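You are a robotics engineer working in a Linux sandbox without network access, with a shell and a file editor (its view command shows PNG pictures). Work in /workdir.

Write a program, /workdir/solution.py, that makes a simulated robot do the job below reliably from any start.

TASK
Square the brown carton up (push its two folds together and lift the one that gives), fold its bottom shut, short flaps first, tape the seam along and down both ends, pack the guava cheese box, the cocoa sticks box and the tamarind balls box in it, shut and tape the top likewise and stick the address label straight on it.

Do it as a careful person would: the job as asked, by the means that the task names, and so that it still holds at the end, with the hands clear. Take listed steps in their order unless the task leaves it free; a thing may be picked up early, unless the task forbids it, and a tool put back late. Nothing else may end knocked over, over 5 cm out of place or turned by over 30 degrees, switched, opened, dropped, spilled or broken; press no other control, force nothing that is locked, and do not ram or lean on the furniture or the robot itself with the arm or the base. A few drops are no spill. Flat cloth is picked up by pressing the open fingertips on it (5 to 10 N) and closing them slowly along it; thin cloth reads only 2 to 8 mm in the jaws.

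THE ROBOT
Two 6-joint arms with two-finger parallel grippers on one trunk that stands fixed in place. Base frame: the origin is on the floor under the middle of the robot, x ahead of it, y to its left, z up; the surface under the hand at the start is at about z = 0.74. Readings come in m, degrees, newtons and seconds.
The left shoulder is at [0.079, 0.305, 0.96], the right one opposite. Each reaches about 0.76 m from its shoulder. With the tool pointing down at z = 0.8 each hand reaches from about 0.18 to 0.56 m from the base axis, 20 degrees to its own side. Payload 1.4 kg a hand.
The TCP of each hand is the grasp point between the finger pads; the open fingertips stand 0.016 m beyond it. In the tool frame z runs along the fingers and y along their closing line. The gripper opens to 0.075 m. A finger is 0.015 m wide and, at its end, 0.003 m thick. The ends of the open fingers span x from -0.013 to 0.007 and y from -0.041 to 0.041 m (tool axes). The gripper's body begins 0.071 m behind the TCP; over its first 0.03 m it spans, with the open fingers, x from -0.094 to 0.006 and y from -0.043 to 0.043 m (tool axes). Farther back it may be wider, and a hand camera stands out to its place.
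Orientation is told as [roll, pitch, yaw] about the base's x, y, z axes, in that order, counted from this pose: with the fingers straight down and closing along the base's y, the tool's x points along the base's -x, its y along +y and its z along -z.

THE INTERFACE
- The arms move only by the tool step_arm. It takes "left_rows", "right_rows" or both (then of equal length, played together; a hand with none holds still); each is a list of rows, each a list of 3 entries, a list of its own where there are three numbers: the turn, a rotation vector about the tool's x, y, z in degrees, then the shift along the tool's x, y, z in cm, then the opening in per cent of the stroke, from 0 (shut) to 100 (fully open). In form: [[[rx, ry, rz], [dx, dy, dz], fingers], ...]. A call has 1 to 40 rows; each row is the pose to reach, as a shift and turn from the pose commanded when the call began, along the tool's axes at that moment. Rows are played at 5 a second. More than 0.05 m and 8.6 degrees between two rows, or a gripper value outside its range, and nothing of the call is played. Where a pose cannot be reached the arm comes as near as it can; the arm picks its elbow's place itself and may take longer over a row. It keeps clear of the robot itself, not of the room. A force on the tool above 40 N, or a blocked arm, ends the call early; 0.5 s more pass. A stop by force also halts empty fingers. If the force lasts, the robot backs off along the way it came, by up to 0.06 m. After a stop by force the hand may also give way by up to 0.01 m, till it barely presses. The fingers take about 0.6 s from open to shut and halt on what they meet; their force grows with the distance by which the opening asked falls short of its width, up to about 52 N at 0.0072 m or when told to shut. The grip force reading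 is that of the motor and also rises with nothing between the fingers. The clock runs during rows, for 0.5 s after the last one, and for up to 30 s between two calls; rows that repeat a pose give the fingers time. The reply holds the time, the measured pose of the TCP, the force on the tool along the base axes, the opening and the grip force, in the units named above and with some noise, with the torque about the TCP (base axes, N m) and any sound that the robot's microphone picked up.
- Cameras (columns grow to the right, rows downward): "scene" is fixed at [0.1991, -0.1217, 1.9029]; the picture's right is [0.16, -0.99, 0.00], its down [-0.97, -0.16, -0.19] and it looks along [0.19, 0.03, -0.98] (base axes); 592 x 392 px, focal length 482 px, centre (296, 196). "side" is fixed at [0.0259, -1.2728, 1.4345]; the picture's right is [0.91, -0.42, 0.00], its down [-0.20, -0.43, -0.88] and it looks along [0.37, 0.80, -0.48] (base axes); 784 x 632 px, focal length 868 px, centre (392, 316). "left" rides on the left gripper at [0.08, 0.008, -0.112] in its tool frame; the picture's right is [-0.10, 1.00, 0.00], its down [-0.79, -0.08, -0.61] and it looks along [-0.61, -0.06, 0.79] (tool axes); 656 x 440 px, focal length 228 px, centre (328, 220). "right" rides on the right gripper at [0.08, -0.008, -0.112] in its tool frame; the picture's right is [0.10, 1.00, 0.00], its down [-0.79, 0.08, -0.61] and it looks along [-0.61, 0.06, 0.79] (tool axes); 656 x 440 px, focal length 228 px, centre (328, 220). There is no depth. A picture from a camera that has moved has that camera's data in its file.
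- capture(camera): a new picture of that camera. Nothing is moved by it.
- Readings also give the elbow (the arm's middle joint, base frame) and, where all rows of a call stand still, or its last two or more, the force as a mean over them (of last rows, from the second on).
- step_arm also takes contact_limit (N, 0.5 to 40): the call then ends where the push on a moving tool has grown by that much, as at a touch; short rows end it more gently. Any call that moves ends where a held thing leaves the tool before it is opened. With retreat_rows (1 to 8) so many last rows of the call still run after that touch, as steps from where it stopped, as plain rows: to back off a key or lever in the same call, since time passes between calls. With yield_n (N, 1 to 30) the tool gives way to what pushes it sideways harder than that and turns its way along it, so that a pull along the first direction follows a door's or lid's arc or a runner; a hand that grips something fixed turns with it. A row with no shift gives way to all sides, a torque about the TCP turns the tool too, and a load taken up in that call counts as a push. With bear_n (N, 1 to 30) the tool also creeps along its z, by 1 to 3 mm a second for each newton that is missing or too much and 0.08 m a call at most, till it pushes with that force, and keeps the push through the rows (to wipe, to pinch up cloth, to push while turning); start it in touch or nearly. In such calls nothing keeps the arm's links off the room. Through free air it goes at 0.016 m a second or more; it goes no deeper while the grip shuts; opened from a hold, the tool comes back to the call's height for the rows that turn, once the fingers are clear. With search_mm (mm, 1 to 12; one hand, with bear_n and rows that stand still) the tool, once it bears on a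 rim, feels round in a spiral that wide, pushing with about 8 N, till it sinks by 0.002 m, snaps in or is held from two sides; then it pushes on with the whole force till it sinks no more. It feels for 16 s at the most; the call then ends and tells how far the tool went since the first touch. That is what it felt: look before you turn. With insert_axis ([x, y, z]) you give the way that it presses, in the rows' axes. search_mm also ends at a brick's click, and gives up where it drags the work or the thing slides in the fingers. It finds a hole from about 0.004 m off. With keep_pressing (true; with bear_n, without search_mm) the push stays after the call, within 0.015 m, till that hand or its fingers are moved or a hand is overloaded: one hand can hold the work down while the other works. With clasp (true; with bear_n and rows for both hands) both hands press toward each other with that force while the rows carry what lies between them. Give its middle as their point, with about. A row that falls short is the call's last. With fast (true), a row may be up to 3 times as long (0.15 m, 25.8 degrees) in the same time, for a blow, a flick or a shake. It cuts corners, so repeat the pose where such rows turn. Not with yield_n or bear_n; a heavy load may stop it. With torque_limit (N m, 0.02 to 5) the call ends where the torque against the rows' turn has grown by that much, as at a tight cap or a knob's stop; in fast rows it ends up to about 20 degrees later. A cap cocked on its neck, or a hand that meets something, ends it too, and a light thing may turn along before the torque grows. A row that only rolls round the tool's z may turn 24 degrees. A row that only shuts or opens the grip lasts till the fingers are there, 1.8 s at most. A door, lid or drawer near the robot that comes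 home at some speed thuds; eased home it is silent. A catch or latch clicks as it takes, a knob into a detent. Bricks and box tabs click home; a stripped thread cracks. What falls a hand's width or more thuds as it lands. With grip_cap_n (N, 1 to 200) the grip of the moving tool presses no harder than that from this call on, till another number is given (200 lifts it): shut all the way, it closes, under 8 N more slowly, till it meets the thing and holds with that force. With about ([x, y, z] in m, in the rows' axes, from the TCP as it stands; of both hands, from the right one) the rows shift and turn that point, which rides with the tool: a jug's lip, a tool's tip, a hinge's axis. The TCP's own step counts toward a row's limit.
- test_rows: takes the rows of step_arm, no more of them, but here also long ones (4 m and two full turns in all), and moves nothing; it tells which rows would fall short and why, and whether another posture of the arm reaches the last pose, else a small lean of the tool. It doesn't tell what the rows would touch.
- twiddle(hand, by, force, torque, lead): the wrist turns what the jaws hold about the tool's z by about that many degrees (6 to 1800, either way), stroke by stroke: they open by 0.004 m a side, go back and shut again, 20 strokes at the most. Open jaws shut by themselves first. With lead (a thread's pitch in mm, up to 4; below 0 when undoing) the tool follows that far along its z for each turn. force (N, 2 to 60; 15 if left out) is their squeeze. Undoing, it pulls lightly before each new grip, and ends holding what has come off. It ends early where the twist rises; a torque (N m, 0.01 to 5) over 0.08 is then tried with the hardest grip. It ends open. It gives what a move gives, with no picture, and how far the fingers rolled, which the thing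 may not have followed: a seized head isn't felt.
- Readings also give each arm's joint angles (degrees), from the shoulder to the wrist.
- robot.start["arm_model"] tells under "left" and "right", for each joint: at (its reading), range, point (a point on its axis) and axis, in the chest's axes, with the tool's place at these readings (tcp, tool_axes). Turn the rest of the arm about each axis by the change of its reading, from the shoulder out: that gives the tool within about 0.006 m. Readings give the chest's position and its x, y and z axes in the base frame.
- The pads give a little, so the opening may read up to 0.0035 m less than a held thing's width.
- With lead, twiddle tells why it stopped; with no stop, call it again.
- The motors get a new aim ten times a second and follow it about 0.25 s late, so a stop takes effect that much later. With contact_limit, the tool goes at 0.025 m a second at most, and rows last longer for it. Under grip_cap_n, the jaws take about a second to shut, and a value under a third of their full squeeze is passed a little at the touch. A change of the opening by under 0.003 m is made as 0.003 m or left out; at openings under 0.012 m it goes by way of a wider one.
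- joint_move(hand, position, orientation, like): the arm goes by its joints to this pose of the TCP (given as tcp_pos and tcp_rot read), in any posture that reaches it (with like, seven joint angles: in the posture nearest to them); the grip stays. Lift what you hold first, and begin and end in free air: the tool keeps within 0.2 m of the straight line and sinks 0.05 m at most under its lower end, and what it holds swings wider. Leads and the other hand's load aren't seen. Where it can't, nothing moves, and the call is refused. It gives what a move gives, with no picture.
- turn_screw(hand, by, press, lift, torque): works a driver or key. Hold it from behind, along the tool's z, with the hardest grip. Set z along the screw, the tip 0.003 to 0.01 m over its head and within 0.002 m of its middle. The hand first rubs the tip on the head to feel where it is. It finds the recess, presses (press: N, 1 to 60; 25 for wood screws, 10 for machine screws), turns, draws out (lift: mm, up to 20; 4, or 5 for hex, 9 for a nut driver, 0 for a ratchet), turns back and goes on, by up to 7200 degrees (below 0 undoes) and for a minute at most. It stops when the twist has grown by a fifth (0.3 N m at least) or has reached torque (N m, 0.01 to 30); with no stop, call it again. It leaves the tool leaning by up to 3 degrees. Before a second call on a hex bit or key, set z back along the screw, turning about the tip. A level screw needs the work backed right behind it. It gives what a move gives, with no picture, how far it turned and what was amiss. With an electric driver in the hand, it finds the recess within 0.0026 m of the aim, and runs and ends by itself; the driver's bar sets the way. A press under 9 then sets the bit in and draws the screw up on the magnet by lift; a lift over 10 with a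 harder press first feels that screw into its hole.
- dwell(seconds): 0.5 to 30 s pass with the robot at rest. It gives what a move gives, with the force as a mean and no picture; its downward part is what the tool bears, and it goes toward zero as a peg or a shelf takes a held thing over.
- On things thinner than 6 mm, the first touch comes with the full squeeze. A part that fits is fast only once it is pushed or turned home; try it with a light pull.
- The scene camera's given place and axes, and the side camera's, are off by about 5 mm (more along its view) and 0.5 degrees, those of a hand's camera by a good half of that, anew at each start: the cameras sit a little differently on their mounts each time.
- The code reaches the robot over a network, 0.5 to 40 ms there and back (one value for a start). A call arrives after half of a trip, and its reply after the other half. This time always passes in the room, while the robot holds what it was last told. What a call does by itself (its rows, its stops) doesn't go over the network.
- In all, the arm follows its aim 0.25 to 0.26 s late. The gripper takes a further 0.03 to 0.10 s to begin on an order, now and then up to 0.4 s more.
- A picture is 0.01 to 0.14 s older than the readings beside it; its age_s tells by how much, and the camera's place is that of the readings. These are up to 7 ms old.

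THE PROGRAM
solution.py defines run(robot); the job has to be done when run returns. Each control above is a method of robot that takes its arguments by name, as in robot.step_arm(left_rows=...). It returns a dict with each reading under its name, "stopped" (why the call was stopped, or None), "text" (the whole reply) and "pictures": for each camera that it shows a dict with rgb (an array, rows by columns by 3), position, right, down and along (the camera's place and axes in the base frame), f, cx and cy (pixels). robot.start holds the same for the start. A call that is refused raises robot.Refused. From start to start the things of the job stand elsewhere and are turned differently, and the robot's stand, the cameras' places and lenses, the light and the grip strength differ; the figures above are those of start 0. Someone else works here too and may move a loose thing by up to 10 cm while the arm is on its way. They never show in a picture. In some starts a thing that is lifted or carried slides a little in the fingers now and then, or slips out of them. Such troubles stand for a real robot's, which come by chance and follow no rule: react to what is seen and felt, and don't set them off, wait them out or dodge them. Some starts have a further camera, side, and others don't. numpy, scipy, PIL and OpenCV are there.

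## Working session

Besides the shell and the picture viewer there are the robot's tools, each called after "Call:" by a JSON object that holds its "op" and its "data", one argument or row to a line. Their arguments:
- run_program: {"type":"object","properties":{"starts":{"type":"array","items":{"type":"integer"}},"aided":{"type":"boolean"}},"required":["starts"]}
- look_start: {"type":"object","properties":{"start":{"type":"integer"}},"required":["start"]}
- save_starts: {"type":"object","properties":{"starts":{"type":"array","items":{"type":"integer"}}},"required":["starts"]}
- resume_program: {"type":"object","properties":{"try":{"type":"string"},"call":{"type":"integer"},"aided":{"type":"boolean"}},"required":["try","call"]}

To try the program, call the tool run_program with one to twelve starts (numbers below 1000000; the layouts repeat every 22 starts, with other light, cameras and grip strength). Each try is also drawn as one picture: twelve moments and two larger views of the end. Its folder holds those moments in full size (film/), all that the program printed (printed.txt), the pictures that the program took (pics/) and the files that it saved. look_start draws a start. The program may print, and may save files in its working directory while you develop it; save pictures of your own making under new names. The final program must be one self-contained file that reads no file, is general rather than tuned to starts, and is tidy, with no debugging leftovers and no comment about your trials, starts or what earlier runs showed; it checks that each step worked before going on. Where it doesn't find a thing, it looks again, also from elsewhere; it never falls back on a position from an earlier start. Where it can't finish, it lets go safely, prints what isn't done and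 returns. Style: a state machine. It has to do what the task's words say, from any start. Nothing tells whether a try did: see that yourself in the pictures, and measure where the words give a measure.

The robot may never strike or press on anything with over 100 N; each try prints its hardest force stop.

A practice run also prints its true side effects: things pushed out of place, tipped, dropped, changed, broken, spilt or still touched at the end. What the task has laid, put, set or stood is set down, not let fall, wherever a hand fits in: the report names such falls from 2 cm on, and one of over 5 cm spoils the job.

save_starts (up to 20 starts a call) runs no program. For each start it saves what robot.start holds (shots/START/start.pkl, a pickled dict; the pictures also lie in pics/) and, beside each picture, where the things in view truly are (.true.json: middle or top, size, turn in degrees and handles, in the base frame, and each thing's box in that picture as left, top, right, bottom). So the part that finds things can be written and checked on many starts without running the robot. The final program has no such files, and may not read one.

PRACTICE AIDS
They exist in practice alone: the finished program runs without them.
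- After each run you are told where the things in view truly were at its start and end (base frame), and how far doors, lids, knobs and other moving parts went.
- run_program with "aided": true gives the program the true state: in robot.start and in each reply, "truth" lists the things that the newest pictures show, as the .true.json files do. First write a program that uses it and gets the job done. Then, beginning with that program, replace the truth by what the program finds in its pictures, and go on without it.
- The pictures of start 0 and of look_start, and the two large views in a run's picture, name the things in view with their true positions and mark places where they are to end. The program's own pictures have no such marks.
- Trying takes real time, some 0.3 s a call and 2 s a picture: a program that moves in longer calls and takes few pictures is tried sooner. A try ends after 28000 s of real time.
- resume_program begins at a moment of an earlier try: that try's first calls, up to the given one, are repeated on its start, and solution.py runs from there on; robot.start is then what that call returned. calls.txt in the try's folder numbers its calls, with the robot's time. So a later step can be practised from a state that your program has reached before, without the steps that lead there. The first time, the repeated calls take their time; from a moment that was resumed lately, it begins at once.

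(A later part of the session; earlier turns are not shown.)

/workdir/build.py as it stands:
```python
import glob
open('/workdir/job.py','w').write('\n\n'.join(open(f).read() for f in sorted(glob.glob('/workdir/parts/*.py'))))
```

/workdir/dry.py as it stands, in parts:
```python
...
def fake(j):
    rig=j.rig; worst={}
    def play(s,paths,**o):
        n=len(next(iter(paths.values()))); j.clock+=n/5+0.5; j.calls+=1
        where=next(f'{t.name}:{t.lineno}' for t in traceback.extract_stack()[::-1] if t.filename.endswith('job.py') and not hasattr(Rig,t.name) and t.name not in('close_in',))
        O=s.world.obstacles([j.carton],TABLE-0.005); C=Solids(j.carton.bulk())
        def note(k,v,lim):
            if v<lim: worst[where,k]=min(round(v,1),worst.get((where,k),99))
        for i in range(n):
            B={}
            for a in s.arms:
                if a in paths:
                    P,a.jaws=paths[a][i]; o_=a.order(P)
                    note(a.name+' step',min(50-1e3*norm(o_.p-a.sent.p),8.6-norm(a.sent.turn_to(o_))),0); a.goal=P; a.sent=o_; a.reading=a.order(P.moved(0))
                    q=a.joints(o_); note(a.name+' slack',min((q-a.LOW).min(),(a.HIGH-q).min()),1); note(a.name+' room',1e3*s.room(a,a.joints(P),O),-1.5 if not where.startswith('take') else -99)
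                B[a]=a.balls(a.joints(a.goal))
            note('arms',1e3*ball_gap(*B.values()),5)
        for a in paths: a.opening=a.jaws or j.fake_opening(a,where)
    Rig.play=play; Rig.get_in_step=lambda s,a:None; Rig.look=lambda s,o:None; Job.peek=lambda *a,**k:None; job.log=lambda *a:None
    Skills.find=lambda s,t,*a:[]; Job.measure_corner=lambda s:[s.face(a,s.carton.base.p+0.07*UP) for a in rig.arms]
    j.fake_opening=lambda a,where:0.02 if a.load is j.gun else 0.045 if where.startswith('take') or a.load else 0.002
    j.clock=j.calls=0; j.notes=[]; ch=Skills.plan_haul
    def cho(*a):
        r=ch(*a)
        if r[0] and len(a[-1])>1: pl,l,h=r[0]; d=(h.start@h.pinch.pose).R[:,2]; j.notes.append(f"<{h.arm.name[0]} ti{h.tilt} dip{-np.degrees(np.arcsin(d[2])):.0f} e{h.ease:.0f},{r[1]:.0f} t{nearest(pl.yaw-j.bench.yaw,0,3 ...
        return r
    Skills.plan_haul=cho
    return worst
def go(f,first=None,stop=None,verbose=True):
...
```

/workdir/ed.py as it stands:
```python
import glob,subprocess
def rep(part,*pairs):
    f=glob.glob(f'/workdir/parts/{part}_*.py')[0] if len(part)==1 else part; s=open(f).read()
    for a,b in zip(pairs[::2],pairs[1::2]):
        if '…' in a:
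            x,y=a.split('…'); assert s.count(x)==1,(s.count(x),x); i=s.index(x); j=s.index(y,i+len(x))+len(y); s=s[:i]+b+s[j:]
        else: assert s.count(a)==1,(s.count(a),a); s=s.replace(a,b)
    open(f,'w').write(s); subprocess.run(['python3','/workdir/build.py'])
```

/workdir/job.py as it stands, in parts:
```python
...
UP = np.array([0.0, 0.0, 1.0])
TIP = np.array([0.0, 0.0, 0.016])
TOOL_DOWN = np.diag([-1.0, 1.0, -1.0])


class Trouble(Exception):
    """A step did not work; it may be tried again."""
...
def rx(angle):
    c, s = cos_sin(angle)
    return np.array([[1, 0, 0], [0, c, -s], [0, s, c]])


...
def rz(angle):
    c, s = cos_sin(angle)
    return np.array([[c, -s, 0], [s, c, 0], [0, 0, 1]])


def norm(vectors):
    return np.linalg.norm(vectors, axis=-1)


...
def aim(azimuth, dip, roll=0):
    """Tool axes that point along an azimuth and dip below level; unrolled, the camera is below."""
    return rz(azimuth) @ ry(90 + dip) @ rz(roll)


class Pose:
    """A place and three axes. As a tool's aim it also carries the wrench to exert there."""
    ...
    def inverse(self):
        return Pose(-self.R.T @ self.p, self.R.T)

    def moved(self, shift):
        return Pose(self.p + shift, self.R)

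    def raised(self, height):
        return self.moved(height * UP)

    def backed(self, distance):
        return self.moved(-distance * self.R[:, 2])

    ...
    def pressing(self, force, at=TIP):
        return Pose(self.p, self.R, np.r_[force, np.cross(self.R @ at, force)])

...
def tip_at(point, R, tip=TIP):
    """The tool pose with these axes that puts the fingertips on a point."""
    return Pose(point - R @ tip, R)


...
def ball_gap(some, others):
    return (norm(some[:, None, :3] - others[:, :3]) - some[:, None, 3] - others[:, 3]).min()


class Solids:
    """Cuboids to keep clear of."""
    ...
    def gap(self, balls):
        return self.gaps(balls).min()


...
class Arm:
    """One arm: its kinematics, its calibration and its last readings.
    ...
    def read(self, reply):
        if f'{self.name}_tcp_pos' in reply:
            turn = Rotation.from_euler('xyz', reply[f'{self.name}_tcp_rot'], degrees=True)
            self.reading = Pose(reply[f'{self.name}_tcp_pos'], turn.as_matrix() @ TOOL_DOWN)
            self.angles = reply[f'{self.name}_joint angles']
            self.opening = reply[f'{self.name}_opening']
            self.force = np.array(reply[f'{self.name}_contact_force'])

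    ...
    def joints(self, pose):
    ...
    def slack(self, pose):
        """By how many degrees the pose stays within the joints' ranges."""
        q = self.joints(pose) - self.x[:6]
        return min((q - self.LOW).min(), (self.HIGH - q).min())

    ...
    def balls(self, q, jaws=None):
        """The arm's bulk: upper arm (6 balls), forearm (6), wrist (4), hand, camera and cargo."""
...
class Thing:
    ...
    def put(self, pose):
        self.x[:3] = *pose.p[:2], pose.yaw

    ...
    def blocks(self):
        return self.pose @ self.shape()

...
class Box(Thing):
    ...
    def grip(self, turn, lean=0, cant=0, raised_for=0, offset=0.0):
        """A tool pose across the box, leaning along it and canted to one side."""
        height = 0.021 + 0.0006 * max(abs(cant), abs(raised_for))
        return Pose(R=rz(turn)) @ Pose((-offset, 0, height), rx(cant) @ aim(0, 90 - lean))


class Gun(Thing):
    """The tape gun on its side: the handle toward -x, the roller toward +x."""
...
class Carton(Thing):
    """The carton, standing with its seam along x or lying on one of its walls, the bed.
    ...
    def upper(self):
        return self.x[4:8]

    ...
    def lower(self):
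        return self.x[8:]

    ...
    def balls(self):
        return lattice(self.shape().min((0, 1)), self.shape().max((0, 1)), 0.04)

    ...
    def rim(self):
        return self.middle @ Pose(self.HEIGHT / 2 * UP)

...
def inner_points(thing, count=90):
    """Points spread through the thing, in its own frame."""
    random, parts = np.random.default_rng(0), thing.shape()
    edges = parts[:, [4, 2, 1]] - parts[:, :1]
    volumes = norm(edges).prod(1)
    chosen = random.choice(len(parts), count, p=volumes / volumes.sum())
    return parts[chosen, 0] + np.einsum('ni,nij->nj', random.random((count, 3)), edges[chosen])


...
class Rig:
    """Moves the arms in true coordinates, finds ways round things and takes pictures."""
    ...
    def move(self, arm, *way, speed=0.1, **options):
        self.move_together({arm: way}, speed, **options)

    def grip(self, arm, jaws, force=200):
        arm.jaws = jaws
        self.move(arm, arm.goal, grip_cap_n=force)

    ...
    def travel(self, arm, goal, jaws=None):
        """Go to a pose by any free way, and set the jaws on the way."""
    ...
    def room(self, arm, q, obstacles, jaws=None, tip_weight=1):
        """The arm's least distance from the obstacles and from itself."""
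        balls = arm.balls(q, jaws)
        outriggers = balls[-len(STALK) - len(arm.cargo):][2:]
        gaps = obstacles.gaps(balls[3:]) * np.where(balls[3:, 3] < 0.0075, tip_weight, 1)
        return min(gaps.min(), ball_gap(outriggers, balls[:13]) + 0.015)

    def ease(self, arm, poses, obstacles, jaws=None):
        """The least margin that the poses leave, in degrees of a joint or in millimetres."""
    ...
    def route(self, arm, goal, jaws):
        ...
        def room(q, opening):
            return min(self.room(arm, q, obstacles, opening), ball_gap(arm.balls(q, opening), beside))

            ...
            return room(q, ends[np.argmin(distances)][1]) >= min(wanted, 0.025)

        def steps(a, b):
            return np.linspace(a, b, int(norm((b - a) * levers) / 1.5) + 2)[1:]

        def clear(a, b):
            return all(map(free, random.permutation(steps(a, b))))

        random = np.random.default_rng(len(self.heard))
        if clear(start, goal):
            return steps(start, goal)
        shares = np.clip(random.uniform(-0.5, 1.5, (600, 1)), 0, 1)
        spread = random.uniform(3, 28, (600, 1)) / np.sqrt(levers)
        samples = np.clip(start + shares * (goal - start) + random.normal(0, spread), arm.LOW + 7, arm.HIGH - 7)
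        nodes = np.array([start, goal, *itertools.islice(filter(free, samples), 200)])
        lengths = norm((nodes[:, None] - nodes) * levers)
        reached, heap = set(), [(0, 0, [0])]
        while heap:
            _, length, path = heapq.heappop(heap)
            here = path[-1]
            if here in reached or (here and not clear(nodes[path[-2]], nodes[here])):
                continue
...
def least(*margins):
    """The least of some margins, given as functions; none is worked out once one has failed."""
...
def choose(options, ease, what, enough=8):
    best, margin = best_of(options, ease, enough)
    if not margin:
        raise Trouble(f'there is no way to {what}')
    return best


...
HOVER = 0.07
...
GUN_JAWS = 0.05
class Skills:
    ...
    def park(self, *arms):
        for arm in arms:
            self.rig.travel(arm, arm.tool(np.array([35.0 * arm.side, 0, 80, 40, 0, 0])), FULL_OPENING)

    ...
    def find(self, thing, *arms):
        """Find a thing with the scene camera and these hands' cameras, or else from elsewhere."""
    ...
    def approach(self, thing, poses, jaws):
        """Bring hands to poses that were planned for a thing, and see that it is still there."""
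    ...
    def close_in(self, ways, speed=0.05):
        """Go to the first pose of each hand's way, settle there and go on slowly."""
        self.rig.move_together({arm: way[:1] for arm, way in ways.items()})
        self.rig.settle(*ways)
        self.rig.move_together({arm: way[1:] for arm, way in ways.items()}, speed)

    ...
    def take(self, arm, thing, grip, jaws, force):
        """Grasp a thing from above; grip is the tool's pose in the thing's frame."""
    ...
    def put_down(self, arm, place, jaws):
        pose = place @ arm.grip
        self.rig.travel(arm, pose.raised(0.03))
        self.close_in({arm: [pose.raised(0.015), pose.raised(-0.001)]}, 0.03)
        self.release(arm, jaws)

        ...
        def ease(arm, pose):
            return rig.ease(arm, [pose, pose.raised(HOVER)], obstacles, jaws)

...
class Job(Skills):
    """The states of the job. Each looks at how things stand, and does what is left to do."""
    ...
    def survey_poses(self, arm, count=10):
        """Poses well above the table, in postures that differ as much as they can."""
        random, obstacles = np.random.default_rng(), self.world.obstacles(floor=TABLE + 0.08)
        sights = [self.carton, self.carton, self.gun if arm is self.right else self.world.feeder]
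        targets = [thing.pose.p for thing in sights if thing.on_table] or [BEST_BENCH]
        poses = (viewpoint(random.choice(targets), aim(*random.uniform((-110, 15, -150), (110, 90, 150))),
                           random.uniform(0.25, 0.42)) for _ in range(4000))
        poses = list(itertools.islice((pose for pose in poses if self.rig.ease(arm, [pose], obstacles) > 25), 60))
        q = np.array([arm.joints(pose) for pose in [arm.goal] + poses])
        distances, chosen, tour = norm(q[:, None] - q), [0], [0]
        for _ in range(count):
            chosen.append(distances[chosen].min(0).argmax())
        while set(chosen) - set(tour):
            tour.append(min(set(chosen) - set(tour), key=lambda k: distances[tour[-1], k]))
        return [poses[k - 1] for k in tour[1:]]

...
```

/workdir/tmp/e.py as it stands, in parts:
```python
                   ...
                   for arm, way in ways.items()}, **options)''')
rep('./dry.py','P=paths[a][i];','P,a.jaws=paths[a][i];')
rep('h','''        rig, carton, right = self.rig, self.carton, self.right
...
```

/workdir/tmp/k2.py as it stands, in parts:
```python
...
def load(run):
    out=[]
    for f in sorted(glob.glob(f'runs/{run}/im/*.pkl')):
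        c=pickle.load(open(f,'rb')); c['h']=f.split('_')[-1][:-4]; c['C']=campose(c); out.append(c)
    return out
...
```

```bash
cd /workdir && for r in 049 053 054; do echo == $r; sed -e 's/wall \[.*//' runs/${r}_start2/log.txt | cut -c1-130 | head -26; done; ls runs/049_start2/im runs/054_start2/im | tr '\n' ' '; cat M; cat mont.py
```

```text
== 049
{'name': 'red tape gun', 'centre': [0.551, -0.468, 0.769], 'size': [0.307, 0.125, 0.058], 'yaw': 8.0, 'tilt': 0, 'foot_top_z': [0.
[168] t=281.9 before box [0.345, -0.146, 0.861] -74.0 90 
{'name': 'red tape gun', 'centre': [0.475, -0.335, 1.006], 'size': [0.307, 0.125, 0.058], 'yaw': 75.0, 'tilt': 93, 'foot_top_z': [
   ! 169 ['heard: rip']
[170] t=283.5 wall box [0.345, -0.146, 0.861] -74.0 90 
[170]  r [0.4667, -0.2891, 1.0394] [94.8, -79.9, -76.8] err [-1.6, 9.1, 4.5] 2.1 F [3.9, -3.9, -3.0] o 0.0218 59.9
[172] t=285.6 up box [0.345, -0.146, 0.861] -74.0 90 
[172]  r [0.4624, -0.2849, 1.092] [95.7, -79.3, -77.4] err [-5.9, 13.3, 7.1] 2.5 F [0.5, -1.2, -5.3] o 0.0218 59.7
[174] t=288.1 corner box [0.345, -0.146, 0.861] -74.0 90 
[174]  r [0.4478, -0.2371, 1.0985] [-78.2, -84.0, 94.5] err [-3.4, 1.5, -9.2] 1.5 F [3.4, -1.6, -1.6] o 0.0218 59.8
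[176] t=291.6 top box [0.34, -0.142, 0.861] -76.0 90 
[176]  r [0.4137, -0.1504, 1.0551] [-76.6, -52.4, 91.5] err [-7.4, -16.8, -42.8] 11.1 F [-0.3, -8.3, -2.6] o 0.0218 60.3
[178] t=293.7 top box [0.331, -0.108, 0.861] -80.0 90 
[178]  r [0.3997, -0.1104, 1.0514] [-77.3, -48.6, 91.1] err [-7.6, -24.9, -46.5] 14.3 F [-2.3, -10.8, -4.2] o 0.0218 59.8
== 053
249 roller true [-130.   -0.  -63.] psi 36 r [0.346, -0.153, 0.861] 90
251 roller true [-133.    1.  -61.] psi 51 r [0.346, -0.153, 0.861] 90
253 roller true [-140.    2.  -58.] psi 66 r [0.346, -0.153, 0.861] 90
255 roller true [-161.    6.  -51.] psi 82 r [0.35, -0.163, 0.861] 90
257 roller true [-183.   13.  -35.] psi 98 r [0.355, -0.173, 0.861] 90
   ! 258 ['heard: snap']
259 roller true [-200.    5.  -32.] psi 96 r [0.355, -0.173, 0.861] 90
261 roller true [-205.   -1.   86.] psi 82 r [0.355, -0.173, 0.861] 90
== 054
268 true [95.  1. 22.] psi 117 read [85. -1. 26.] 120 grip  [0.355, -0.172, 0.861] [-1.   0.5 -0.6]
270 true [95.  3. 17.] psi 117 read [86. -2. 22.] 120 grip  [0.355, -0.172, 0.861] [0.4 0.2 0.2]
272 true [95.  1. 14.] psi 117 read [85. -0. 19.] 120 grip  [0.355, -0.172, 0.861] [-0.3  0.  -2.9]
274 true [92.  5. 16.] psi 118 read [84.  1. 19.] 121 grip  [0.355, -0.173, 0.861] [-2.3  0.5 -0.6]
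   ! 275 ['heard: rip']
276 true [75.  6. 15.] psi 129 read [68.  1. 20.] 132 grip  [0.355, -0.173, 0.861] [-0.1  0.5  4.6]
   ! 277 ['heard: rip, snap']
278 true [65.  6. 16.] psi 139 read [60.  0. 22.] 142 grip  [0.355, -0.172, 0.861] [-2.3  3.2  5. ]
280 true [65.  5. 20.] psi 147 read [60.  2. 27.] 150 grip  [0.358, -0.172, 0.861] [-1.7 -0.5  4.1]
283 true [121.  -1. -88.] psi 98 read [105.  -4. -88.] 102  [0.357, -0.171, 0.861] [ 5.9 -7.7 -5.2]
285 true [121.  -2. -77.] psi 98 read [105.  -5. -77.] 102  [0.357, -0.171, 0.861] [ 2.2 -4.9 -8.4]
287 true [121.  -3. -65.] psi 98 read [105.  -5. -65.] 102  [0.357, -0.171, 0.861] [ 1.1 -4.8 -8.7]
289 true [120.  -1. -51.] psi 98 read [105.  -4. -51.] 102  [0.357, -0.171, 0.862] [ 3.8 -5.3 -8.4]
   ! 290 ['heard: rip']
291 true [120.   0. -39.] psi 98 read [104.  -3. -39.] 102  [0.357, -0.171, 0.862] [ 2.  -5.6 -9.3]
   ! 292 ['heard: rip']
293 true [121.  -1. -28.] psi 98 read [105.  -5. -27.] 102  [0.357, -0.171, 0.861] [ 1.4 -2.5 -9. ]
   ! 294 ['heard: rip']
295 true [120.  -4. -15.] psi 98 read [105.  -5. -14.] 102  [0.357, -0.171, 0.862] [ 1.3 -4.1 -7.9]
297 true [118.  -2.  -1.] psi 98 read [105.  -5.  -1.] 102  [0.357, -0.171, 0.861] [ 1.2 -5.2 -6.8]
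   ! 298 ['heard: rip']
299 true [73. -6. 15.] psi 98 read [ 63. -11.  15.] 101 gri [0.357, -0.171, 0.861] [ 4.7 -2.  -1.1]
301 true [74. -4. 14.] psi 90 read [ 64. -10.  11.] 93 grip [0.357, -0.171, 0.861] [ 4.1 -1.4  0.6]
   ! 302 ['heard: rip']
303 true [95. -3. 14.] psi 78 read [84. -6.  8.] 82 grip [- [0.357, -0.171, 0.861] [2.9 0.8 2.3]
   ! 304 ['heard: snap']
runs/049_start2/im: 155_right.pkl 155_right.png 161_right.pkl 161_right.png 167_scene.pkl 167_scene.png 168_right.pkl 168_right.png 170_right.pkl 170_right.png 172_right.pkl 172_right.png 174_right.pkl 174_right.png 176_right.pkl 176_right.png 178_right.pkl 178_right.png 179_scene.pkl 179_scene.png  runs/054_start2/im: 268_scene.pkl 268_scene.png 270_scene.pkl 270_scene.png 272_scene.pkl 272_scene.png 274_scene.pkl 274_scene.png 276_scene.pkl 276_scene.png 278_scene.pkl 278_scene.png 280_scene.pkl 280_scene.png 283_scene.pkl 283_scene.png 285_scene.pkl 285_scene.png 287_scene.pkl 287_scene.png 289_scene.pkl 289_scene.png 291_scene.pkl 291_scene.png 293_scene.pkl 293_scene.png 295_scene.pkl 295_scene.png 297_scene.pkl 297_scene.png 299_scene.pkl 299_scene.png 301_scene.pkl 301_scene.png 303_scene.pkl 303_scene.png 305_right.pkl 305_right.png #!/usr/bin/env python3
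# M run:n,n,... [run:n,...]  -> packs the harness pictures into tmp/a.png
import sys,glob
from PIL import Image,ImageDraw
ims=[]
for a in sys.argv[1:]:
    r,ns=a.split(':')
    for n in ns.split(','):
        for f in sorted(glob.glob(f'/workdir/runs/{r.replace("_","_start")}/im/'+(f'{int(n):04d}*.png' if n.isdigit() else f'*{n}.png'))):
            im=Image.open(f); ImageDraw.Draw(im).text((3,3),r+':'+f.split('/')[-1][:-4],fill=(255,255,0)); ims.append(im)
x=y=h=0; P=[]
for im in ims:
    if x+im.width>1800: x=0; y+=h; h=0
    P.append((im,x,y)); x+=im.width; h=max(h,im.height)
out=Image.new('RGB',(max(x+im.width for im,x,_ in P),y+h))
for im,x,y in P: out.paste(im,(x,y))
out.save('/workdir/tmp/a.png')
import sys
from PIL import Image, ImageDraw
def mont(files, out, cols=3, scale=1.0, crop=None, labels=None):
    ims=[Image.open(f).convert('RGB') if isinstance(f,str) else f for f in files]
    if crop: ims=[i.crop(crop) for i in ims]
    ims=[i.resize((int(i.width*scale),int(i.height*scale)),Image.LANCZOS) for i in ims]
    w=max(i.width for i in ims);h=max(i.height for i in ims)
    rows=(len(ims)+cols-1)//cols
    M=Image.new('RGB',(w*cols,h*rows))
    d=ImageDraw.Draw(M)
    for k,i in enumerate(ims):
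        M.paste(i,((k%cols)*w,(k//cols)*h))
        lab = labels[k] if labels else (files[k][-28:] if isinstance(files[k],str) else str(k))
        d.rectangle([(k%cols)*w,(k//cols)*h,(k%cols)*w+6*len(lab)+4,(k//cols)*h+12],fill=(0,0,0))
        d.text(((k%cols)*w+2,(k//cols)*h),lab,fill=(255,255,0))
    M.save(out)
if __name__=='__main__':
    mont(sys.argv[4:],sys.argv[1],int(sys.argv[2]),float(sys.argv[3]))
```

```bash
cd /workdir && python3 - <<'E'
from ed import rep
rep('h','''    def look_over(self):''','''    # -------------------------------------------------------------------------- the tape

    def tape(self):
        """Tape the seam in one strip: up the right wall, along the top and down the left wall."""
        rig, carton, left, right = self.rig, self.carton, self.left, self.right
        if not right.load:
            self.take(right, self.gun, Gun.GRIP, GUN_JAWS, 200)
            rig.move(right, right.goal.raised(HOVER))
        strip = Strip(rig, carton)

        def flatten(height):
            return tip_at(carton.rim @ (-0.07, 0, height), carton.pose.R @ aim(0, 32), FINGER_EDGE)

        rig.travel(right, strip.gun_at(strip.UP_WALL[0] + (0.05, 0, 0)))
        self.approach(carton, {left: flatten(0.06).backed(0.07)}, 0.07)
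        self.close_in({left: [flatten(0.065), flatten(0.04)]})
        rig.move(left, flatten(0.025).pressing(-8 * UP), flatten(0.002).pressing(-21 * UP), speed=0.04, jaws=0.03)
        rig.move(right, strip.gun_at(strip.UP_WALL[0] + (0.015, 0, 0)))
        strip.roll(strip.UP_WALL, 3)
        strip.round_corner(strip.UP_WALL, strip.FIRST_HALF)
        strip.roll(strip.FIRST_HALF, 6)
        rig.move(left, flatten(0.002), flatten(0.04))
        carton.upper[:] = 90
        self.park(left)
        strip.roll(strip.SECOND_HALF, 6)
        self.brace(left, [strip.gun_at(place) for place in (*strip.DOWN_WALL, strip.SECOND_HALF[1], strip.CUT)])
        strip.round_corner(strip.SECOND_HALF, strip.DOWN_WALL)
        strip.roll(strip.DOWN_WALL, 3)
        strip.cut()
        rig.move(left, left.goal.raised(0), left.goal.backed(0.04))
        self.park(left)

    def brace(self, arm, other_poses, force=15):
        """Hold the shut carton down under the fingertips, clear of where the other hand has to go."""
        rig, carton, other = self.rig, self.carton, self.rig.other(arm)
        obstacles = self.world.obstacles(but=[carton])
        beside = np.vstack([other.balls(other.joints(pose)) for pose in other_poses])
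        options = (tip_at(carton.rim @ (x, y, 0.002), aim(azimuth, dip, roll))
                   for y in (0, -0.03) for x in (0, -0.03, 0.03) for roll in (0, -45)
                   for azimuth in (-64, -40, -80) for dip in (56, 64, 48))
        pose = choose(options, lambda pose: least(lambda: rig.ease(arm, [pose], obstacles, BRACE_JAWS),
                                                  lambda: 1000 * ball_gap(arm.balls(arm.joints(pose), BRACE_JAWS), beside) - 10),
                      'hold the carton down', 15)
        rig.travel(arm, pose.raised(0.03), BRACE_JAWS)
        rig.move(arm, pose, pose.pressing(-force * UP), speed=0.05)

    def put_gun_down(self):
        if self.right.load:
            self.put_down(self.right, self.gun.pose, GUN_JAWS)
            self.find(self.gun, self.right)

    def look_over(self):''',
'''axes, (0.007, jaws / 2, 0.016))''','''axes, FINGER_EDGE + (0, jaws / 2, 0))''',
'''FLAP_JAWS = 0.04
''','''FINGER_EDGE = np.array([0.007, 0, 0.016])
FLAP_JAWS = 0.04
BRACE_JAWS = 0.03
''',
"""          ('look', Job""","""          ('tape the bottom', Job.tape),
          ('put the tape gun down', Job.put_gun_down),
          ('look', Job""")
rep('g','''def viewpoint(''','''class Strip:
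    """A strip of tape in the laying. The gun's places are the roller's x and z from the rim, and its pitch."""

    END, TOP = Carton.LENGTH / 2 + Carton.CARD + Gun.RADIUS, Carton.CARD / 2 + Gun.RADIUS
    UP_WALL = np.array([(END, -0.052, 103), (END, -0.005, 103)])
    FIRST_HALF = np.array([(0.1, TOP, 92), (0.009, TOP, 75)])
    SECOND_HALF = np.array([(0.009, TOP, 75), (-0.1, TOP, 20)])
    DOWN_WALL = np.array([(-END, -0.006, 17), (-END, -0.048, 20)])
    CUT = np.array([-END, -0.048, 52])
    PUSH, STEP = 5.5, 0.008

    def __init__(self, rig, carton):
        self.rig, self.carton, self.arm = rig, carton, rig.right
        self.offset = np.zeros(3)

    def normal(self, place):
        return self.carton.pose.R @ (UP if place[1] > 0 else (np.sign(place[0]), 0, 0))

    def gun_at(self, place, push=0):
        """The tool pose that has the gun at a place, pushing its roller against the card."""
        (x, z, pitch), rim = place, self.carton.rim
        pose = tip_at(rim @ (x, 0, z) + self.offset, rim.R @ rx(90) @ rz(-pitch), Gun.ROLLER) @ self.arm.grip
        return pose.pressing(-push * self.normal(place), self.arm.grip.inverse() @ Gun.ROLLER)

    def feel(self, place):
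        """The roller bears on the card here: note how far from its aim that is."""
        roller, normal = self.arm.grip.inverse() @ Gun.ROLLER, self.normal(place)
        self.offset += normal * (normal @ (self.arm.pose @ roller - self.arm.goal @ roller))

    def roll(self, stretch, rips):
        """Roll along a stretch, on which the tape is heard to rip off its roll so many times."""
        rig, arm = self.rig, self.arm
        places = np.linspace(*stretch, math.ceil(norm((stretch[1] - stretch[0])[:2]) / self.STEP) + 1)
        rig.heard.clear()
        for push in (self.PUSH, 1.4 * self.PUSH):
            rig.move(arm, self.gun_at(places[0]), self.gun_at(places[0], push), speed=0.04)
            self.feel(places[0])
            log('   roll', self.offset * 1000, rig.heard, arm.force)
            for place in places:
                rig.move(arm, self.gun_at(place, push))
                n = rig.heard.count('rip'); DBG.append(f"{n}")
            self.feel(places[-1])
            log('      ', *DBG, self.offset * 1000, arm.force); DBG.clear()
            rig.move(arm, self.gun_at(places[-1]))
            if rig.heard.count('rip') >= rips:
                break
        if rig.heard.count('rip') < rips - 1 or 'snap' in rig.heard:
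            raise Trouble('the tape did not take')

    def round_corner(self, last, coming):
        wall, top = sorted((last[1], coming[0]), key=lambda place: place[1])
        out, up = (0.014 * np.sign(wall[0]), 0, 0), (0, 0.012, 0)
        way = [wall + out, (wall[0], *top[1:]) + np.add(out, up), top + up]
        self.rig.move(self.arm, *map(self.gun_at, way[::1 if wall[0] > 0 else -1]), speed=0.06)

    def cut(self):
        """Tip the gun over its roller till the blade bites, and take it off the wall."""
        rig, arm = self.rig, self.arm
        for place in np.linspace(self.DOWN_WALL[1], self.CUT, 9)[5:]:
            if 'snap' not in rig.heard:
                rig.move(arm, self.gun_at(place, 0.7 * self.PUSH), speed=0.06)
                log('   cut', place, rig.heard[-1:], arm.force)
        rig.move(arm, arm.goal.moved(0.03 * self.normal(self.CUT)))
        if 'snap' not in rig.heard:
            raise Trouble('the tape was not cut')

DBG = []
def viewpoint(''')
E
cat > tmp/ren.py <<'E'
E
STEP="tape:9" CAMS="side" ./R 086_start0 259 'tape the bottom' look; python3 dry.py runs/086_start0/st/259.pkl 'tape the bottom' look; cat R
```

```text
/workdir/runs/086_start0/st/259.pkl
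59
0.42,-0.13,-94
0.40,-0.10,-94
50s
  TROUBLE tape the bottom: the tape did not take [('tape', 1817)]
#!/bin/bash
# R try call [state] [stop] : set cfg for a resume
python3 -c "
import json,sys; a=sys.argv[1:]+['','']; json.dump({'resume':f'/workdir/runs/{a[0]}/st/{a[1]}.pkl','state':a[2],'stop':a[3],'exp':'$EXP','step':{k.split(':')[0]:int(k.split(':')[1]) for k in '$STEP'.split()},'cams':'${CAMS:-side}'.split()},open('/workdir/cfg.json','w'))" "$@"; ls /workdir/runs/$1/st/$2.pkl
```

```bash
cd /workdir && python3 - <<'E'
from ed import rep
rep('./dry.py','''        for a in paths: a.opening''','''        if where.startswith('roll'): s.heard.append('rip')
        if where.startswith('cut') and (a.goal@a.grip.inverse()).R[2,0]<-0.77: s.heard.append('snap')
        for a in paths: a.opening''')
rep('f','''        random = np.random.default_rng(len(self.heard))
''','','random.permutation','RANDOM.permutation','random.uniform(-0.5','RANDOM.uniform(-0.5','random.uniform(3','RANDOM.uniform(3','random.normal','RANDOM.normal')
rep('a','''TOOL_DOWN = np.diag([-1.0, 1.0, -1.0])
''','''TOOL_DOWN = np.diag([-1.0, 1.0, -1.0])
RANDOM = np.random.default_rng(0)
''')
rep('h','''random, obstacles = np.random.default_rng(), self''','''obstacles = self''','random.choice','RANDOM.choice','aim(*random.uniform','aim(*RANDOM.uniform','random.uniform(0.25','RANDOM.uniform(0.25')
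E
grep -n "random" job.py; python3 dry.py runs/086_start0/st/259.pkl 'tape the bottom' look
```

```text
21:RANDOM = np.random.default_rng(0)
708:    random, parts = np.random.default_rng(0), thing.shape()
711:    chosen = random.choice(len(parts), count, p=volumes / volumes.sum())
712:    return parts[chosen, 0] + np.einsum('ni,nij->nj', random.random((count, 3)), edges[chosen])
1032:        """Joint angles in small steps to a goal, by the shortest way over a random roadmap."""
59
0.42,-0.13,-94
0.40,-0.10,-94
83s
  TROUBLE tape the bottom: there is no way to hold the carton down [('tape', 1824), ('brace', 1839)]
```

```bash
cd /workdir && cat > tmp/b1.py <<'E'
import sys; sys.path.insert(0,'/workdir')
from dev import *
j,_,_,_=pickle.load(open('runs/086_start0/st/259.pkl','rb')); rig=j.rig; w=j.world; L,R=rig.arms; c=j.carton
R.load,R.grip,j.gun.on_table,R.jaws=j.gun,Gun.GRIP,False,0.02
O=w.obstacles([c]); c.upper[:]=90
for top in (0,1):
  c.lower[:]=90*top
  for X,Y,yaw in ((0.421,-0.142,-92),(0.425,-0.11,-94),(0.39,-0.17,-94),(0.40,-0.11,-94)):
    c.put(Pose((X,Y,0),rz(yaw))); s=Strip(rig,c); C=Solids(c.blocks())
    P=[s.gun_at(p) for p in (s.SECOND_HALF[1],*s.DOWN_WALL,s.CUT)]
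    S=[R.balls(R.joints(p)) for p in P]; res=[]
    print(top,X,Y,'slack',[round(rig.ease(R,[s.gun_at(p)],O)) for p in (*s.UP_WALL,*s.FIRST_HALF,s.SECOND_HALF[1],*s.DOWN_WALL,s.CUT)])
    for x,y,az,el,roll in itertools.product((-0.06,-0.03,0,0.03,0.06),(-0.04,-0.02,0,0.02),range(-100,10,12),(32,40,48,56,64,72),(-90,-45,0,45)):
        p=tip_at(c.rim@(x,y,0),aim(az,el,roll))
        if L.slack(p)<6: continue
        q=L.joints(p); B=L.balls(q,0.02)
        if rig.room(L,q,O,0.02)<0.005 or C.gap(B[-6:])<0.01: continue
        res.append(([round(ball_gap(B,t)*1000) for t in S],x,y,az,el,roll))
    res.sort(key=lambda r:-min(r[0])); print('   ',res[:3])
E
python3 tmp/b1.py
```

```text
0 0.421 -0.142 slack [14, 23, 29, 40, 20, 18, 19, 23]
    [([-2, 6, 13, -9], -0.06, -0.04, -16, 64, 0), ([-7, 1, 7, -10], -0.06, -0.04, -52, 72, 45), ([-7, 2, 8, -10], -0.06, -0.04, -4, 64, 0)]
0 0.425 -0.11 slack [13, 22, 30, 36, 17, 16, 17, 20]
    [([8, 21, 7, 1], -0.06, -0.04, -28, 64, 0), ([6, 22, 33, -1], -0.06, -0.02, -40, 72, 45), ([4, 26, 22, -1], -0.03, -0.04, -52, 64, 0)]
0 0.39 -0.17 slack [10, 19, 25, 34, 16, 15, 16, 19]
    [([-13, -10, -6, -15], -0.06, -0.04, -16, 64, 0), ([-15, -11, -10, -15], -0.03, -0.04, -16, 64, -45), ([-14, -11, -7, -16], -0.06, -0.04, -64, 72, 45)]
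0 0.4 -0.11 slack [9, 19, 27, 33, 15, 14, 14, 17]
    [([6, 21, 5, 1], -0.06, -0.04, -28, 64, 0), ([6, 21, 28, 1], -0.03, -0.02, -28, 64, 0), ([14, 14, 6, 0], -0.06, -0.04, -40, 72, 0)]
1 0.421 -0.142 slack [5, 10, 15, 29, 20, 18, 19, 23]
    [([5, 6, 10, 6], -0.03, -0.04, -88, 64, 0), ([5, 12, 18, 5], 0, -0.02, -52, 64, -45), ([4, 11, 16, 7], 0, -0.04, -64, 64, -45)]
1 0.425 -0.11 slack [3, 9, 17, 35, 17, 16, 17, 20]
    [([17, 35, 43, 14], 0, -0.04, -76, 64, -45), ([20, 38, 45, 14], 0, -0.02, -64, 64, -45), ([17, 34, 42, 13], 0, 0, -40, 64, -45)]
1 0.39 -0.17 slack [-2, 6, 11, 22, 16, 15, 16, 19]
    [([4, 4, 8, 0], 0, 0, -100, 56, 45), ([0, 1, 4, -1], -0.03, 0, -64, 64, 0), ([6, 7, 10, -1], 0, -0.04, -88, 56, -45)]
1 0.4 -0.11 slack [-2, 5, 13, 32, 15, 14, 14, 17]
    [([16, 29, 37, 15], 0, -0.04, -76, 64, -45), ([17, 30, 37, 15], 0, 0, -100, 64, 45), ([15, 29, 35, 15], 0.03, 0, -100, 48, 45)]
```

```bash
cd /workdir && cat > tmp/b1.py <<'E'
import sys; sys.path.insert(0,'/workdir')
from dev import *
j,_,_,_=pickle.load(open('runs/086_start0/st/259.pkl','rb')); rig=j.rig; w=j.world; L,R=rig.arms; c=j.carton
R.load,R.grip,j.gun.on_table,R.jaws=j.gun,Gun.GRIP,False,0.02
O=w.obstacles([c]); c.upper[:]=90
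def near(a,b):
    D=norm(a[:,None,:3]-b[:,:3])-a[:,None,3]-b[:,3]; return tuple(map(int,np.unravel_index(D.argmin(),D.shape)))
for top in (0,1):
  c.lower[:]=90*top
  for X,Y,yaw in ((0.42,-0.14,-94),(0.42,-0.14,-84),(0.42,-0.14,-74),(0.39,-0.17,-94),(0.39,-0.17,-80),(0.42,-0.07,-94)):
    c.put(Pose((X,Y,0),rz(yaw))); s=Strip(rig,c); C=Solids(c.blocks())
    P=[s.gun_at(p) for p in (*s.DOWN_WALL,s.CUT)]
    S=[R.balls(R.joints(p)) for p in P]; res=[]
    for x,y,az,el,roll in itertools.product((-0.08,-0.04,0),(-0.04,0,0.04),range(-150,10,15),(32,44,54,64,74),(-90,-45,0,45,90)):
        p=tip_at(c.rim@(x,y,0),aim(az,el,roll))
        if L.slack(p)<6: continue
        q=L.joints(p); B=L.balls(q,0.02)
        if rig.room(L,q,O,0.02)<0.005 or C.gap(B[-6:])<0.01: continue
        res.append(([round(ball_gap(B,t)*1000) for t in S],x,y,az,el,roll,near(B,S[0]),near(B,S[2])))
    print(top,X,Y,yaw,[round(rig.ease(R,[s.gun_at(p)],O)) for p in (s.UP_WALL[0],s.SECOND_HALF[1],*s.DOWN_WALL,s.CUT)],max(res,key=lambda r:min(r[0])),max(res,key=lambda r:min(r[0][:2])))
print(len(B),len(S[0]))
E
python3 tmp/b1.py
```

```text
0 0.42 -0.14 -94 [12, 18, 17, 17, 21] ([8, 15, -7], -0.04, -0.04, -45, 64, 0, (9, 8), (9, 15)) ([30, 40, -30], -0.04, 0, -45, 64, -45, (4, 15), (8, 15))
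0 0.42 -0.14 -84 [19, 24, 23, 23, 28] ([-7, -2, -10], -0.08, 0.04, -60, 64, -90, (4, 15), (39, 67)) ([31, 33, -27], -0.04, -0.04, -60, 54, -45, (25, 67), (10, 15))
0 0.42 -0.14 -74 [28, 30, 28, 27, 36] ([12, 18, -2], -0.08, 0.04, -75, 64, -90, (4, 15), (10, 60)) ([32, 34, -22], -0.04, -0.04, -45, 54, -45, (26, 67), (26, 68))
0 0.39 -0.17 -94 [10, 16, 15, 16, 19] ([-14, -11, -14], -0.08, -0.04, -60, 74, 90, (10, 8), (9, 15)) ([22, 26, -32], -0.04, 0, -60, 54, -45, (36, 66), (9, 15))
0 0.39 -0.17 -80 [19, 24, 22, 23, 29] ([-6, 20, -5], -0.08, -0.04, -120, 74, 45, (4, 15), (9, 15)) ([30, 31, -23], -0.04, -0.04, -45, 54, -45, (10, 9), (10, 15))
0 0.42 -0.07 -94 [13, 15, -13, 6, 18] ([15, 14, 11], -0.04, -0.04, -45, 74, 0, (59, 9), (9, 10)) ([58, 58, -14], 0, -0.04, 0, 64, -45, (3, 11), (10, 9))
1 0.42 -0.14 -94 [3, 18, 17, 17, 21] ([12, 19, 7], 0, -0.04, -75, 64, -45, (8, 7), (8, 15)) ([33, 38, -20], -0.04, 0, -105, 64, 45, (8, 8), (16, 68))
1 0.42 -0.14 -84 [11, 24, 23, 13, 27] ([14, 15, 12], -0.04, -0.04, -105, 74, 45, (8, 7), (8, 15)) ([35, 37, -14], -0.04, -0.04, -60, 64, -45, (3, 15), (25, 68))
1 0.42 -0.14 -74 [16, 23, 7, -23, 22] ([13, 14, 12], -0.04, -0.04, -15, 64, 0, (3, 15), (9, 15)) ([35, 35, -15], -0.04, -0.04, -30, 64, -45, (3, 15), (41, 68))
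1 0.39 -0.17 -94 [-2, 16, 15, 16, 19] ([4, 8, 1], 0, -0.04, -120, 54, 45, (8, 7), (8, 15)) ([28, 30, -29], -0.04, 0.04, -90, 54, 45, (47, 66), (16, 68))
1 0.39 -0.17 -80 [11, 22, 7, -24, 20] ([21, 23, 11], 0, -0.04, -105, 54, 45, (3, 15), (56, 68)) ([30, 32, -15], -0.04, -0.04, -60, 64, -45, (3, 15), (25, 68))
1 0.42 -0.07 -94 [3, 15, -6, 1, 18] ([31, 26, 19], 0, -0.04, -75, 64, -45, (59, 9), (24, 68)) ([66, 71, 5], 0, 0.04, -60, 64, 90, (10, 8), (9, 9))
60 73
```

```bash
cd /workdir && python3 - <<'E'
from ed import rep
rep('h','''        self.brace(left, [strip…        self.park(left)

    def brace''','''        strip.round_corner(strip.SECOND_HALF, strip.DOWN_WALL)
        self.brace(left, map(strip.gun_at, strip.DOWN_WALL))
        strip.roll(strip.DOWN_WALL, 3)
        rig.move(left, left.goal.raised(0), left.goal.raised(0.03))
        self.park(left)
        strip.cut()

    def brace''',
'''for y in (0, -0.03) for x in (0, -0.03, 0.03) for roll in (0, -45)
                   for azimuth in (-64, -40, -80) for dip in (56, 64, 48))''','''for y in (0, -0.03) for x in (-0.04, -0.01) for roll in (-45, 45, 0)
                   for azimuth in (-60, -45, -75, -95) for dip in (56, 64, 48))''')
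E
python3 dry.py runs/086_start0/st/259.pkl 'tape the bottom' look
```

```text
59
0.42,-0.13,-94
0.40,-0.10,-94
86s
  TROUBLE tape the bottom: there is no way to hold the carton down [('tape', 1825), ('brace', 1839)]
```

```bash
cd /workdir && grep -n -A16 "def brace" job.py; cat ed.py
```

```text
1831:    def brace(self, arm, other_poses, force=15):
1832-        """Hold the shut carton down under the fingertips, clear of where the other hand has to go."""
1833-        rig, carton, other = self.rig, self.carton, self.rig.other(arm)
1834-        obstacles = self.world.obstacles(but=[carton])
1835-        beside = np.vstack([other.balls(other.joints(pose)) for pose in other_poses])
1836-        options = (tip_at(carton.rim @ (x, y, 0.002), aim(azimuth, dip, roll))
1837-                   for y in (0, -0.03) for x in (-0.04, -0.01) for roll in (-45, 45, 0)
1838-                   for azimuth in (-60, -45, -75, -95) for dip in (56, 64, 48))
1839-        pose = choose(options, lambda pose: least(lambda: rig.ease(arm, [pose], obstacles, BRACE_JAWS),
1840-                                                  lambda: 1000 * ball_gap(arm.balls(arm.joints(pose), BRACE_JAWS), beside) - 10),
1841-                      'hold the carton down', 15)
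1842-        rig.travel(arm, pose.raised(0.03), BRACE_JAWS)
1843-        rig.move(arm, pose, pose.pressing(-force * UP), speed=0.05)
1844-
1845-    def put_gun_down(self):
1846-        if self.right.load:
1847-            self.put_down(self.right, self.gun.pose, GUN_JAWS)
import glob,subprocess
def rep(part,*pairs):
    f=glob.glob(f'/workdir/parts/{part}_*.py')[0] if len(part)==1 else part; s=open(f).read()
    for a,b in zip(pairs[::2],pairs[1::2]):
        if '…' in a:
            x,y=a.split('…'); assert s.count(x)==1,(s.count(x),x); i=s.index(x); j=s.index(y,i+len(x))+len(y); s=s[:i]+b+s[j:]
        else: assert s.count(a)==1,(s.count(a),a); s=s.replace(a,b)
    open(f,'w').write(s); subprocess.run(['python3','/workdir/build.py'])
```

```bash
cd /workdir && cat > tmp/b2.py <<'E'
exec(open('tmp/b1.py').read().split('for top')[0])
s=Strip(rig,c); S=np.vstack([R.balls(R.joints(s.gun_at(p))) for p in s.DOWN_WALL])
for az in (-30,-45,-60,-75):
  for dip in (48,56,64,72):
    print(az,dip,*[f"{roll}:{L.slack(p):.0f},{rig.ease(L,[p],O,0.03):.0f},{1e3*ball_gap(B,S):.0f}{near(B,S)}" for roll in (-60,-45,-30,-15) for p in [tip_at(c.rim@(-0.04,0,0.002),aim(az,dip,roll))] for B in [L.balls(L.joints(p),0.03)]])
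E
python3 tmp/b2.py
```

```text
-30 48 -60:44,42,-2(27, 67) -45:59,57,4(10, 9) -30:63,61,4(10, 8) -15:60,58,1(10, 8)
-30 56 -60:43,41,5(27, 67) -45:53,51,20(10, 8) -30:49,47,19(10, 8) -15:45,43,15(9, 8)
-30 64 -60:41,39,14(27, 67) -45:36,34,28(9, 8) -30:30,28,23(4, 15) -15:26,24,12(5, 10)
-30 72 -60:20,18,5(5, 10) -45:9,7,-16(5, 10) -30:-10,-12,-56(5, 11) -15:-10,-12,-59(5, 11)
-45 48 -60:58,56,2(27, 67) -45:65,63,17(10, 9) -30:63,61,15(10, 9) -15:61,59,12(10, 9)
-45 56 -60:55,53,15(26, 67) -45:51,49,23(36, 66) -30:48,46,25(36, 66) -15:46,44,24(9, 8)
-45 64 -60:39,37,25(4, 15) -45:33,31,20(4, 15) -30:29,27,18(4, 15) -15:26,24,15(5, 10)
-45 72 -60:13,11,-6(5, 10) -45:-1,-3,-35(5, 11) -30:-10,-12,-56(5, 11) -15:-10,-12,-58(5, 11)
-60 48 -60:63,61,0(29, 68) -45:61,59,12(29, 68) -30:59,57,16(59, 59) -15:59,57,2(59, 59)
-60 56 -60:49,47,17(36, 66) -45:46,44,20(36, 66) -30:44,42,24(36, 66) -15:44,42,11(59, 59)
-60 64 -60:31,29,11(4, 15) -45:27,25,8(4, 15) -30:24,22,8(4, 15) -15:22,20,9(5, 10)
-60 72 -60:-10,-12,-49(5, 11) -45:-10,-12,-52(5, 11) -30:-10,-12,-55(5, 11) -15:-10,-12,-58(5, 11)
-75 48 -60:53,51,-2(29, 68) -45:51,49,8(59, 59) -30:51,49,2(59, 59) -15:52,50,11(59, 59)
-75 56 -60:38,36,13(4, 15) -45:36,34,13(4, 15) -30:36,34,13(59, 59) -15:37,35,18(59, 59)
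-75 64 -60:18,16,-9(5, 15) -45:14,12,-8(5, 15) -30:12,10,-7(5, 10) -15:14,12,-6(5, 10)
-75 72 -60:-10,-12,-49(5, 11) -45:-10,-12,-53(5, 11) -30:-10,-12,-56(5, 11) -15:-10,-12,-58(5, 11)
```

```bash
cd /workdir && python3 - <<'E'
import dry
from dev import *
ob=Job.brace
def br(s,arm,P,*a):
    P=list(P); print([p.p for p in P], s.carton.x, s.carton.rim.p, arm.load, s.right.load); return ob(s,arm,P,*a)
Job.brace=br
dry.go('runs/086_start0/st/259.pkl','tape the bottom','look')
E
sed -n 1803,1830p job.py
```

```text
[array([0.436, 0.131, 1.054]), array([0.436, 0.126, 1.02 ])] [  0.421  -0.142 -92.26   89.547  90.     90.     90.     90.      0.16    2.095  -0.275   0.652] [ 0.421 -0.142  0.912] None <job.Gun object at 0x7f4873ce9940>
59
0.42,-0.13,-94
0.40,-0.10,-94
86s
  TROUBLE tape the bottom: there is no way to hold the carton down [('tape', 1825), ('br', 5), ('brace', 1839)]
        rig, carton, left, right = self.rig, self.carton, self.left, self.right
        if not right.load:
            self.take(right, self.gun, Gun.GRIP, GUN_JAWS, 200)
            rig.move(right, right.goal.raised(HOVER))
        strip = Strip(rig, carton)

        def flatten(height):
            return tip_at(carton.rim @ (-0.07, 0, height), carton.pose.R @ aim(0, 32), FINGER_EDGE)

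        rig.travel(right, strip.gun_at(strip.UP_WALL[0] + (0.05, 0, 0)))
        self.approach(carton, {left: flatten(0.06).backed(0.07)}, 0.07)
        self.close_in({left: [flatten(0.065), flatten(0.04)]})
        rig.move(left, flatten(0.025).pressing(-8 * UP), flatten(0.002).pressing(-21 * UP), speed=0.04, jaws=0.03)
        rig.move(right, strip.gun_at(strip.UP_WALL[0] + (0.015, 0, 0)))
        strip.roll(strip.UP_WALL, 3)
        strip.round_corner(strip.UP_WALL, strip.FIRST_HALF)
        strip.roll(strip.FIRST_HALF, 6)
        rig.move(left, flatten(0.002), flatten(0.04))
        carton.upper[:] = 90
        self.park(left)
        strip.roll(strip.SECOND_HALF, 6)
        strip.round_corner(strip.SECOND_HALF, strip.DOWN_WALL)
        self.brace(left, map(strip.gun_at, strip.DOWN_WALL))
        strip.roll(strip.DOWN_WALL, 3)
        rig.move(left, left.goal.raised(0), left.goal.raised(0.03))
        self.park(left)
        strip.cut()
```

```bash
cd /workdir && python3 - <<'E'
from ed import rep
rep('./dry.py','''    Rig.play=play;''','''    Arm.pose=property(lambda a:a.goal.moved(0)); Rig.play=play;''')
rep('h','''for y in (0, -0.03) for x in (-0.04, -0.01) for roll in (-45, 45, 0)
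                   for azimuth in (-60, -45, -75, -95) for dip in (56, 64, 48))''','''for y in (0, -0.03) for x in (-0.04, -0.01) for roll in (-45, -30, 45)
                   for azimuth in (-45, -60, -30, -90) for dip in (56, 62, 50))''')
E
python3 dry.py runs/086_start0/st/259.pkl 'tape the bottom' look
```

```text
59
0.42,-0.13,-94
0.40,-0.10,-94
131s
  tape the bottom: cpu 1 sim 118
  put the tape gun down: cpu 0 sim 13
```

Call:
{"op": "resume_program", "data": {
  "try": "086_start0",
  "call": 259,
  "aided": true
}}

```text
start 0: the program ran to its end; ended at 517 s after 92 calls; force stops 0; side effects: parcel gun is still touched; picture: runs/087_start0/film.png
truly, at the start (base frame, m): brown carton middle [0.417, -0.239, 0.742], turned -63.0 degrees; guava cheese box middle [0.467, -0.025, 0.756], turned -93.0 degrees; brown carton inside top [0.377, -0.259, 0.813], turned -63.0 degrees; cocoa sticks box middle [0.634, -0.162, 0.758], turned -8.0 degrees; tamarind balls box middle [0.324, -0.055, 0.759], turned 12.0 degrees; address label middle [0.603, 0.012, 0.815], turned -104.0 degrees; brown carton left bottom flap middle [0.327, -0.245, 0.748], turned to 0.0 degrees (shut 90.0, open 0.0); brown carton front bottom flap middle [0.34, -0.278, 0.742], turned to 0.0 degrees (shut 90.0, open 0.0); brown carton left wall middle [0.401, -0.207, 0.748], turned to 2.0 degrees (shut 90.0, open 0.0); brown carton back bottom flap middle [0.405, -0.403, 0.751], turned to 0.0 degrees (shut 90.0, open 0.0); brown carton right bottom flap middle [0.424, -0.432, 0.744], turned to -0.0 degrees (shut 90.0, open 0.0); brown carton back wall middle [0.481, -0.363, 0.751], turned to 178.0 degrees (shut 90.0, open 0.0); brown carton left top flap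 middle [0.474, -0.17, 0.748], turned to 0.0 degrees (shut 90.0, open 0.0); brown carton front top flap middle [0.493, -0.199, 0.742], turned to 0.0 degrees (shut 90.0, open 0.0); brown carton back top flap middle [0.558, -0.323, 0.751], turned to 0.0 degrees (shut 90.0, open 0.0); brown carton right top flap middle [0.571, -0.356, 0.744], turned to -0.0 degrees (shut 90.0, open 0.0)
truly, at the end (base frame, m): brown carton middle [0.352, -0.166, 0.861], turned -92.0 degrees; guava cheese box middle [0.513, 0.13, 0.756], turned -90.0 degrees; brown carton inside top [0.424, -0.169, 0.906], turned -92.0 degrees; cocoa sticks box middle [0.634, -0.162, 0.758], turned -8.0 degrees; tamarind balls box middle [0.333, 0.127, 0.759], turned -91.0 degrees; address label middle [0.603, 0.012, 0.815], turned -104.0 degrees; red tape gun middle [0.433, 0.054, 1.008], turned -93.0 degrees; brown carton left bottom flap middle [0.427, -0.098, 0.908], turned to 90.0 degrees (shut 90.0, open 0.0); brown carton left wall middle [0.429, -0.062, 0.861], turned to 89.8 degrees (shut 90.0, open 0.0); brown carton back bottom flap middle [0.46, -0.17, 0.912], turned to 90.3 degrees (shut 90.0, open 0.0); brown carton front bottom flap middle [0.388, -0.167, 0.912], turned to 90.3 degrees (shut 90.0, open 0.0); brown carton back wall middle [0.496, -0.172, 0.861], turned to 90.2 degrees (shut 90.0, open 0.0); label feeder middle [0.64, 0.003, 0.777], turned -104.0 degrees; brown carton right bottom flap middle [0.421, -0.24, 0.908], turned to 90.0 degrees (shut 90.0, open 0.0); brown carton back top flap middle [0.495, -0.172, 0.775], turned to 1.3 degrees (shut 90.0, open 0.0); brown carton front top flap middle [0.352, -0.166, 0.775], turned to -1.1 degrees (shut 90.0, open 0.0)
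truly, parts that move: brown carton left bottom flap turns from 90 (shut) to 0 (open) degrees: 0 at the start, 0 to 95.5 on the way, 90 at the end; brown carton front bottom flap turns from 90 (shut) to 0 (open) degrees: 0 at the start, 0 to 90.4 on the way, 90.3 at the end; brown carton left wall turns from 90 (shut) to 0 (open) degrees: 2 at the start, 2 to 89.8 on the way, 89.8 at the end; brown carton back bottom flap turns from 90 (shut) to 0 (open) degrees: 0 at the start, -0.7 to 90.3 on the way, 90.3 at the end; brown carton right bottom flap turns from 90 (shut) to 0 (open) degrees: -0 at the start, -0 to 96.1 on the way, 90 at the end; brown carton back wall turns from 90 (shut) to 0 (open) degrees: 178 at the start, 90.2 to 178 on the way, 90.2 at the end; brown carton left top flap turns from 90 (shut) to 0 (open) degrees: 0 at the start, 0 to 0.1 on the way, 0.1 at the end; brown carton front top flap turns from 90 (shut) to 0 (open) degrees: 0 at the start, -1.3 to 4.3 on the way, -1.1 at the end
```

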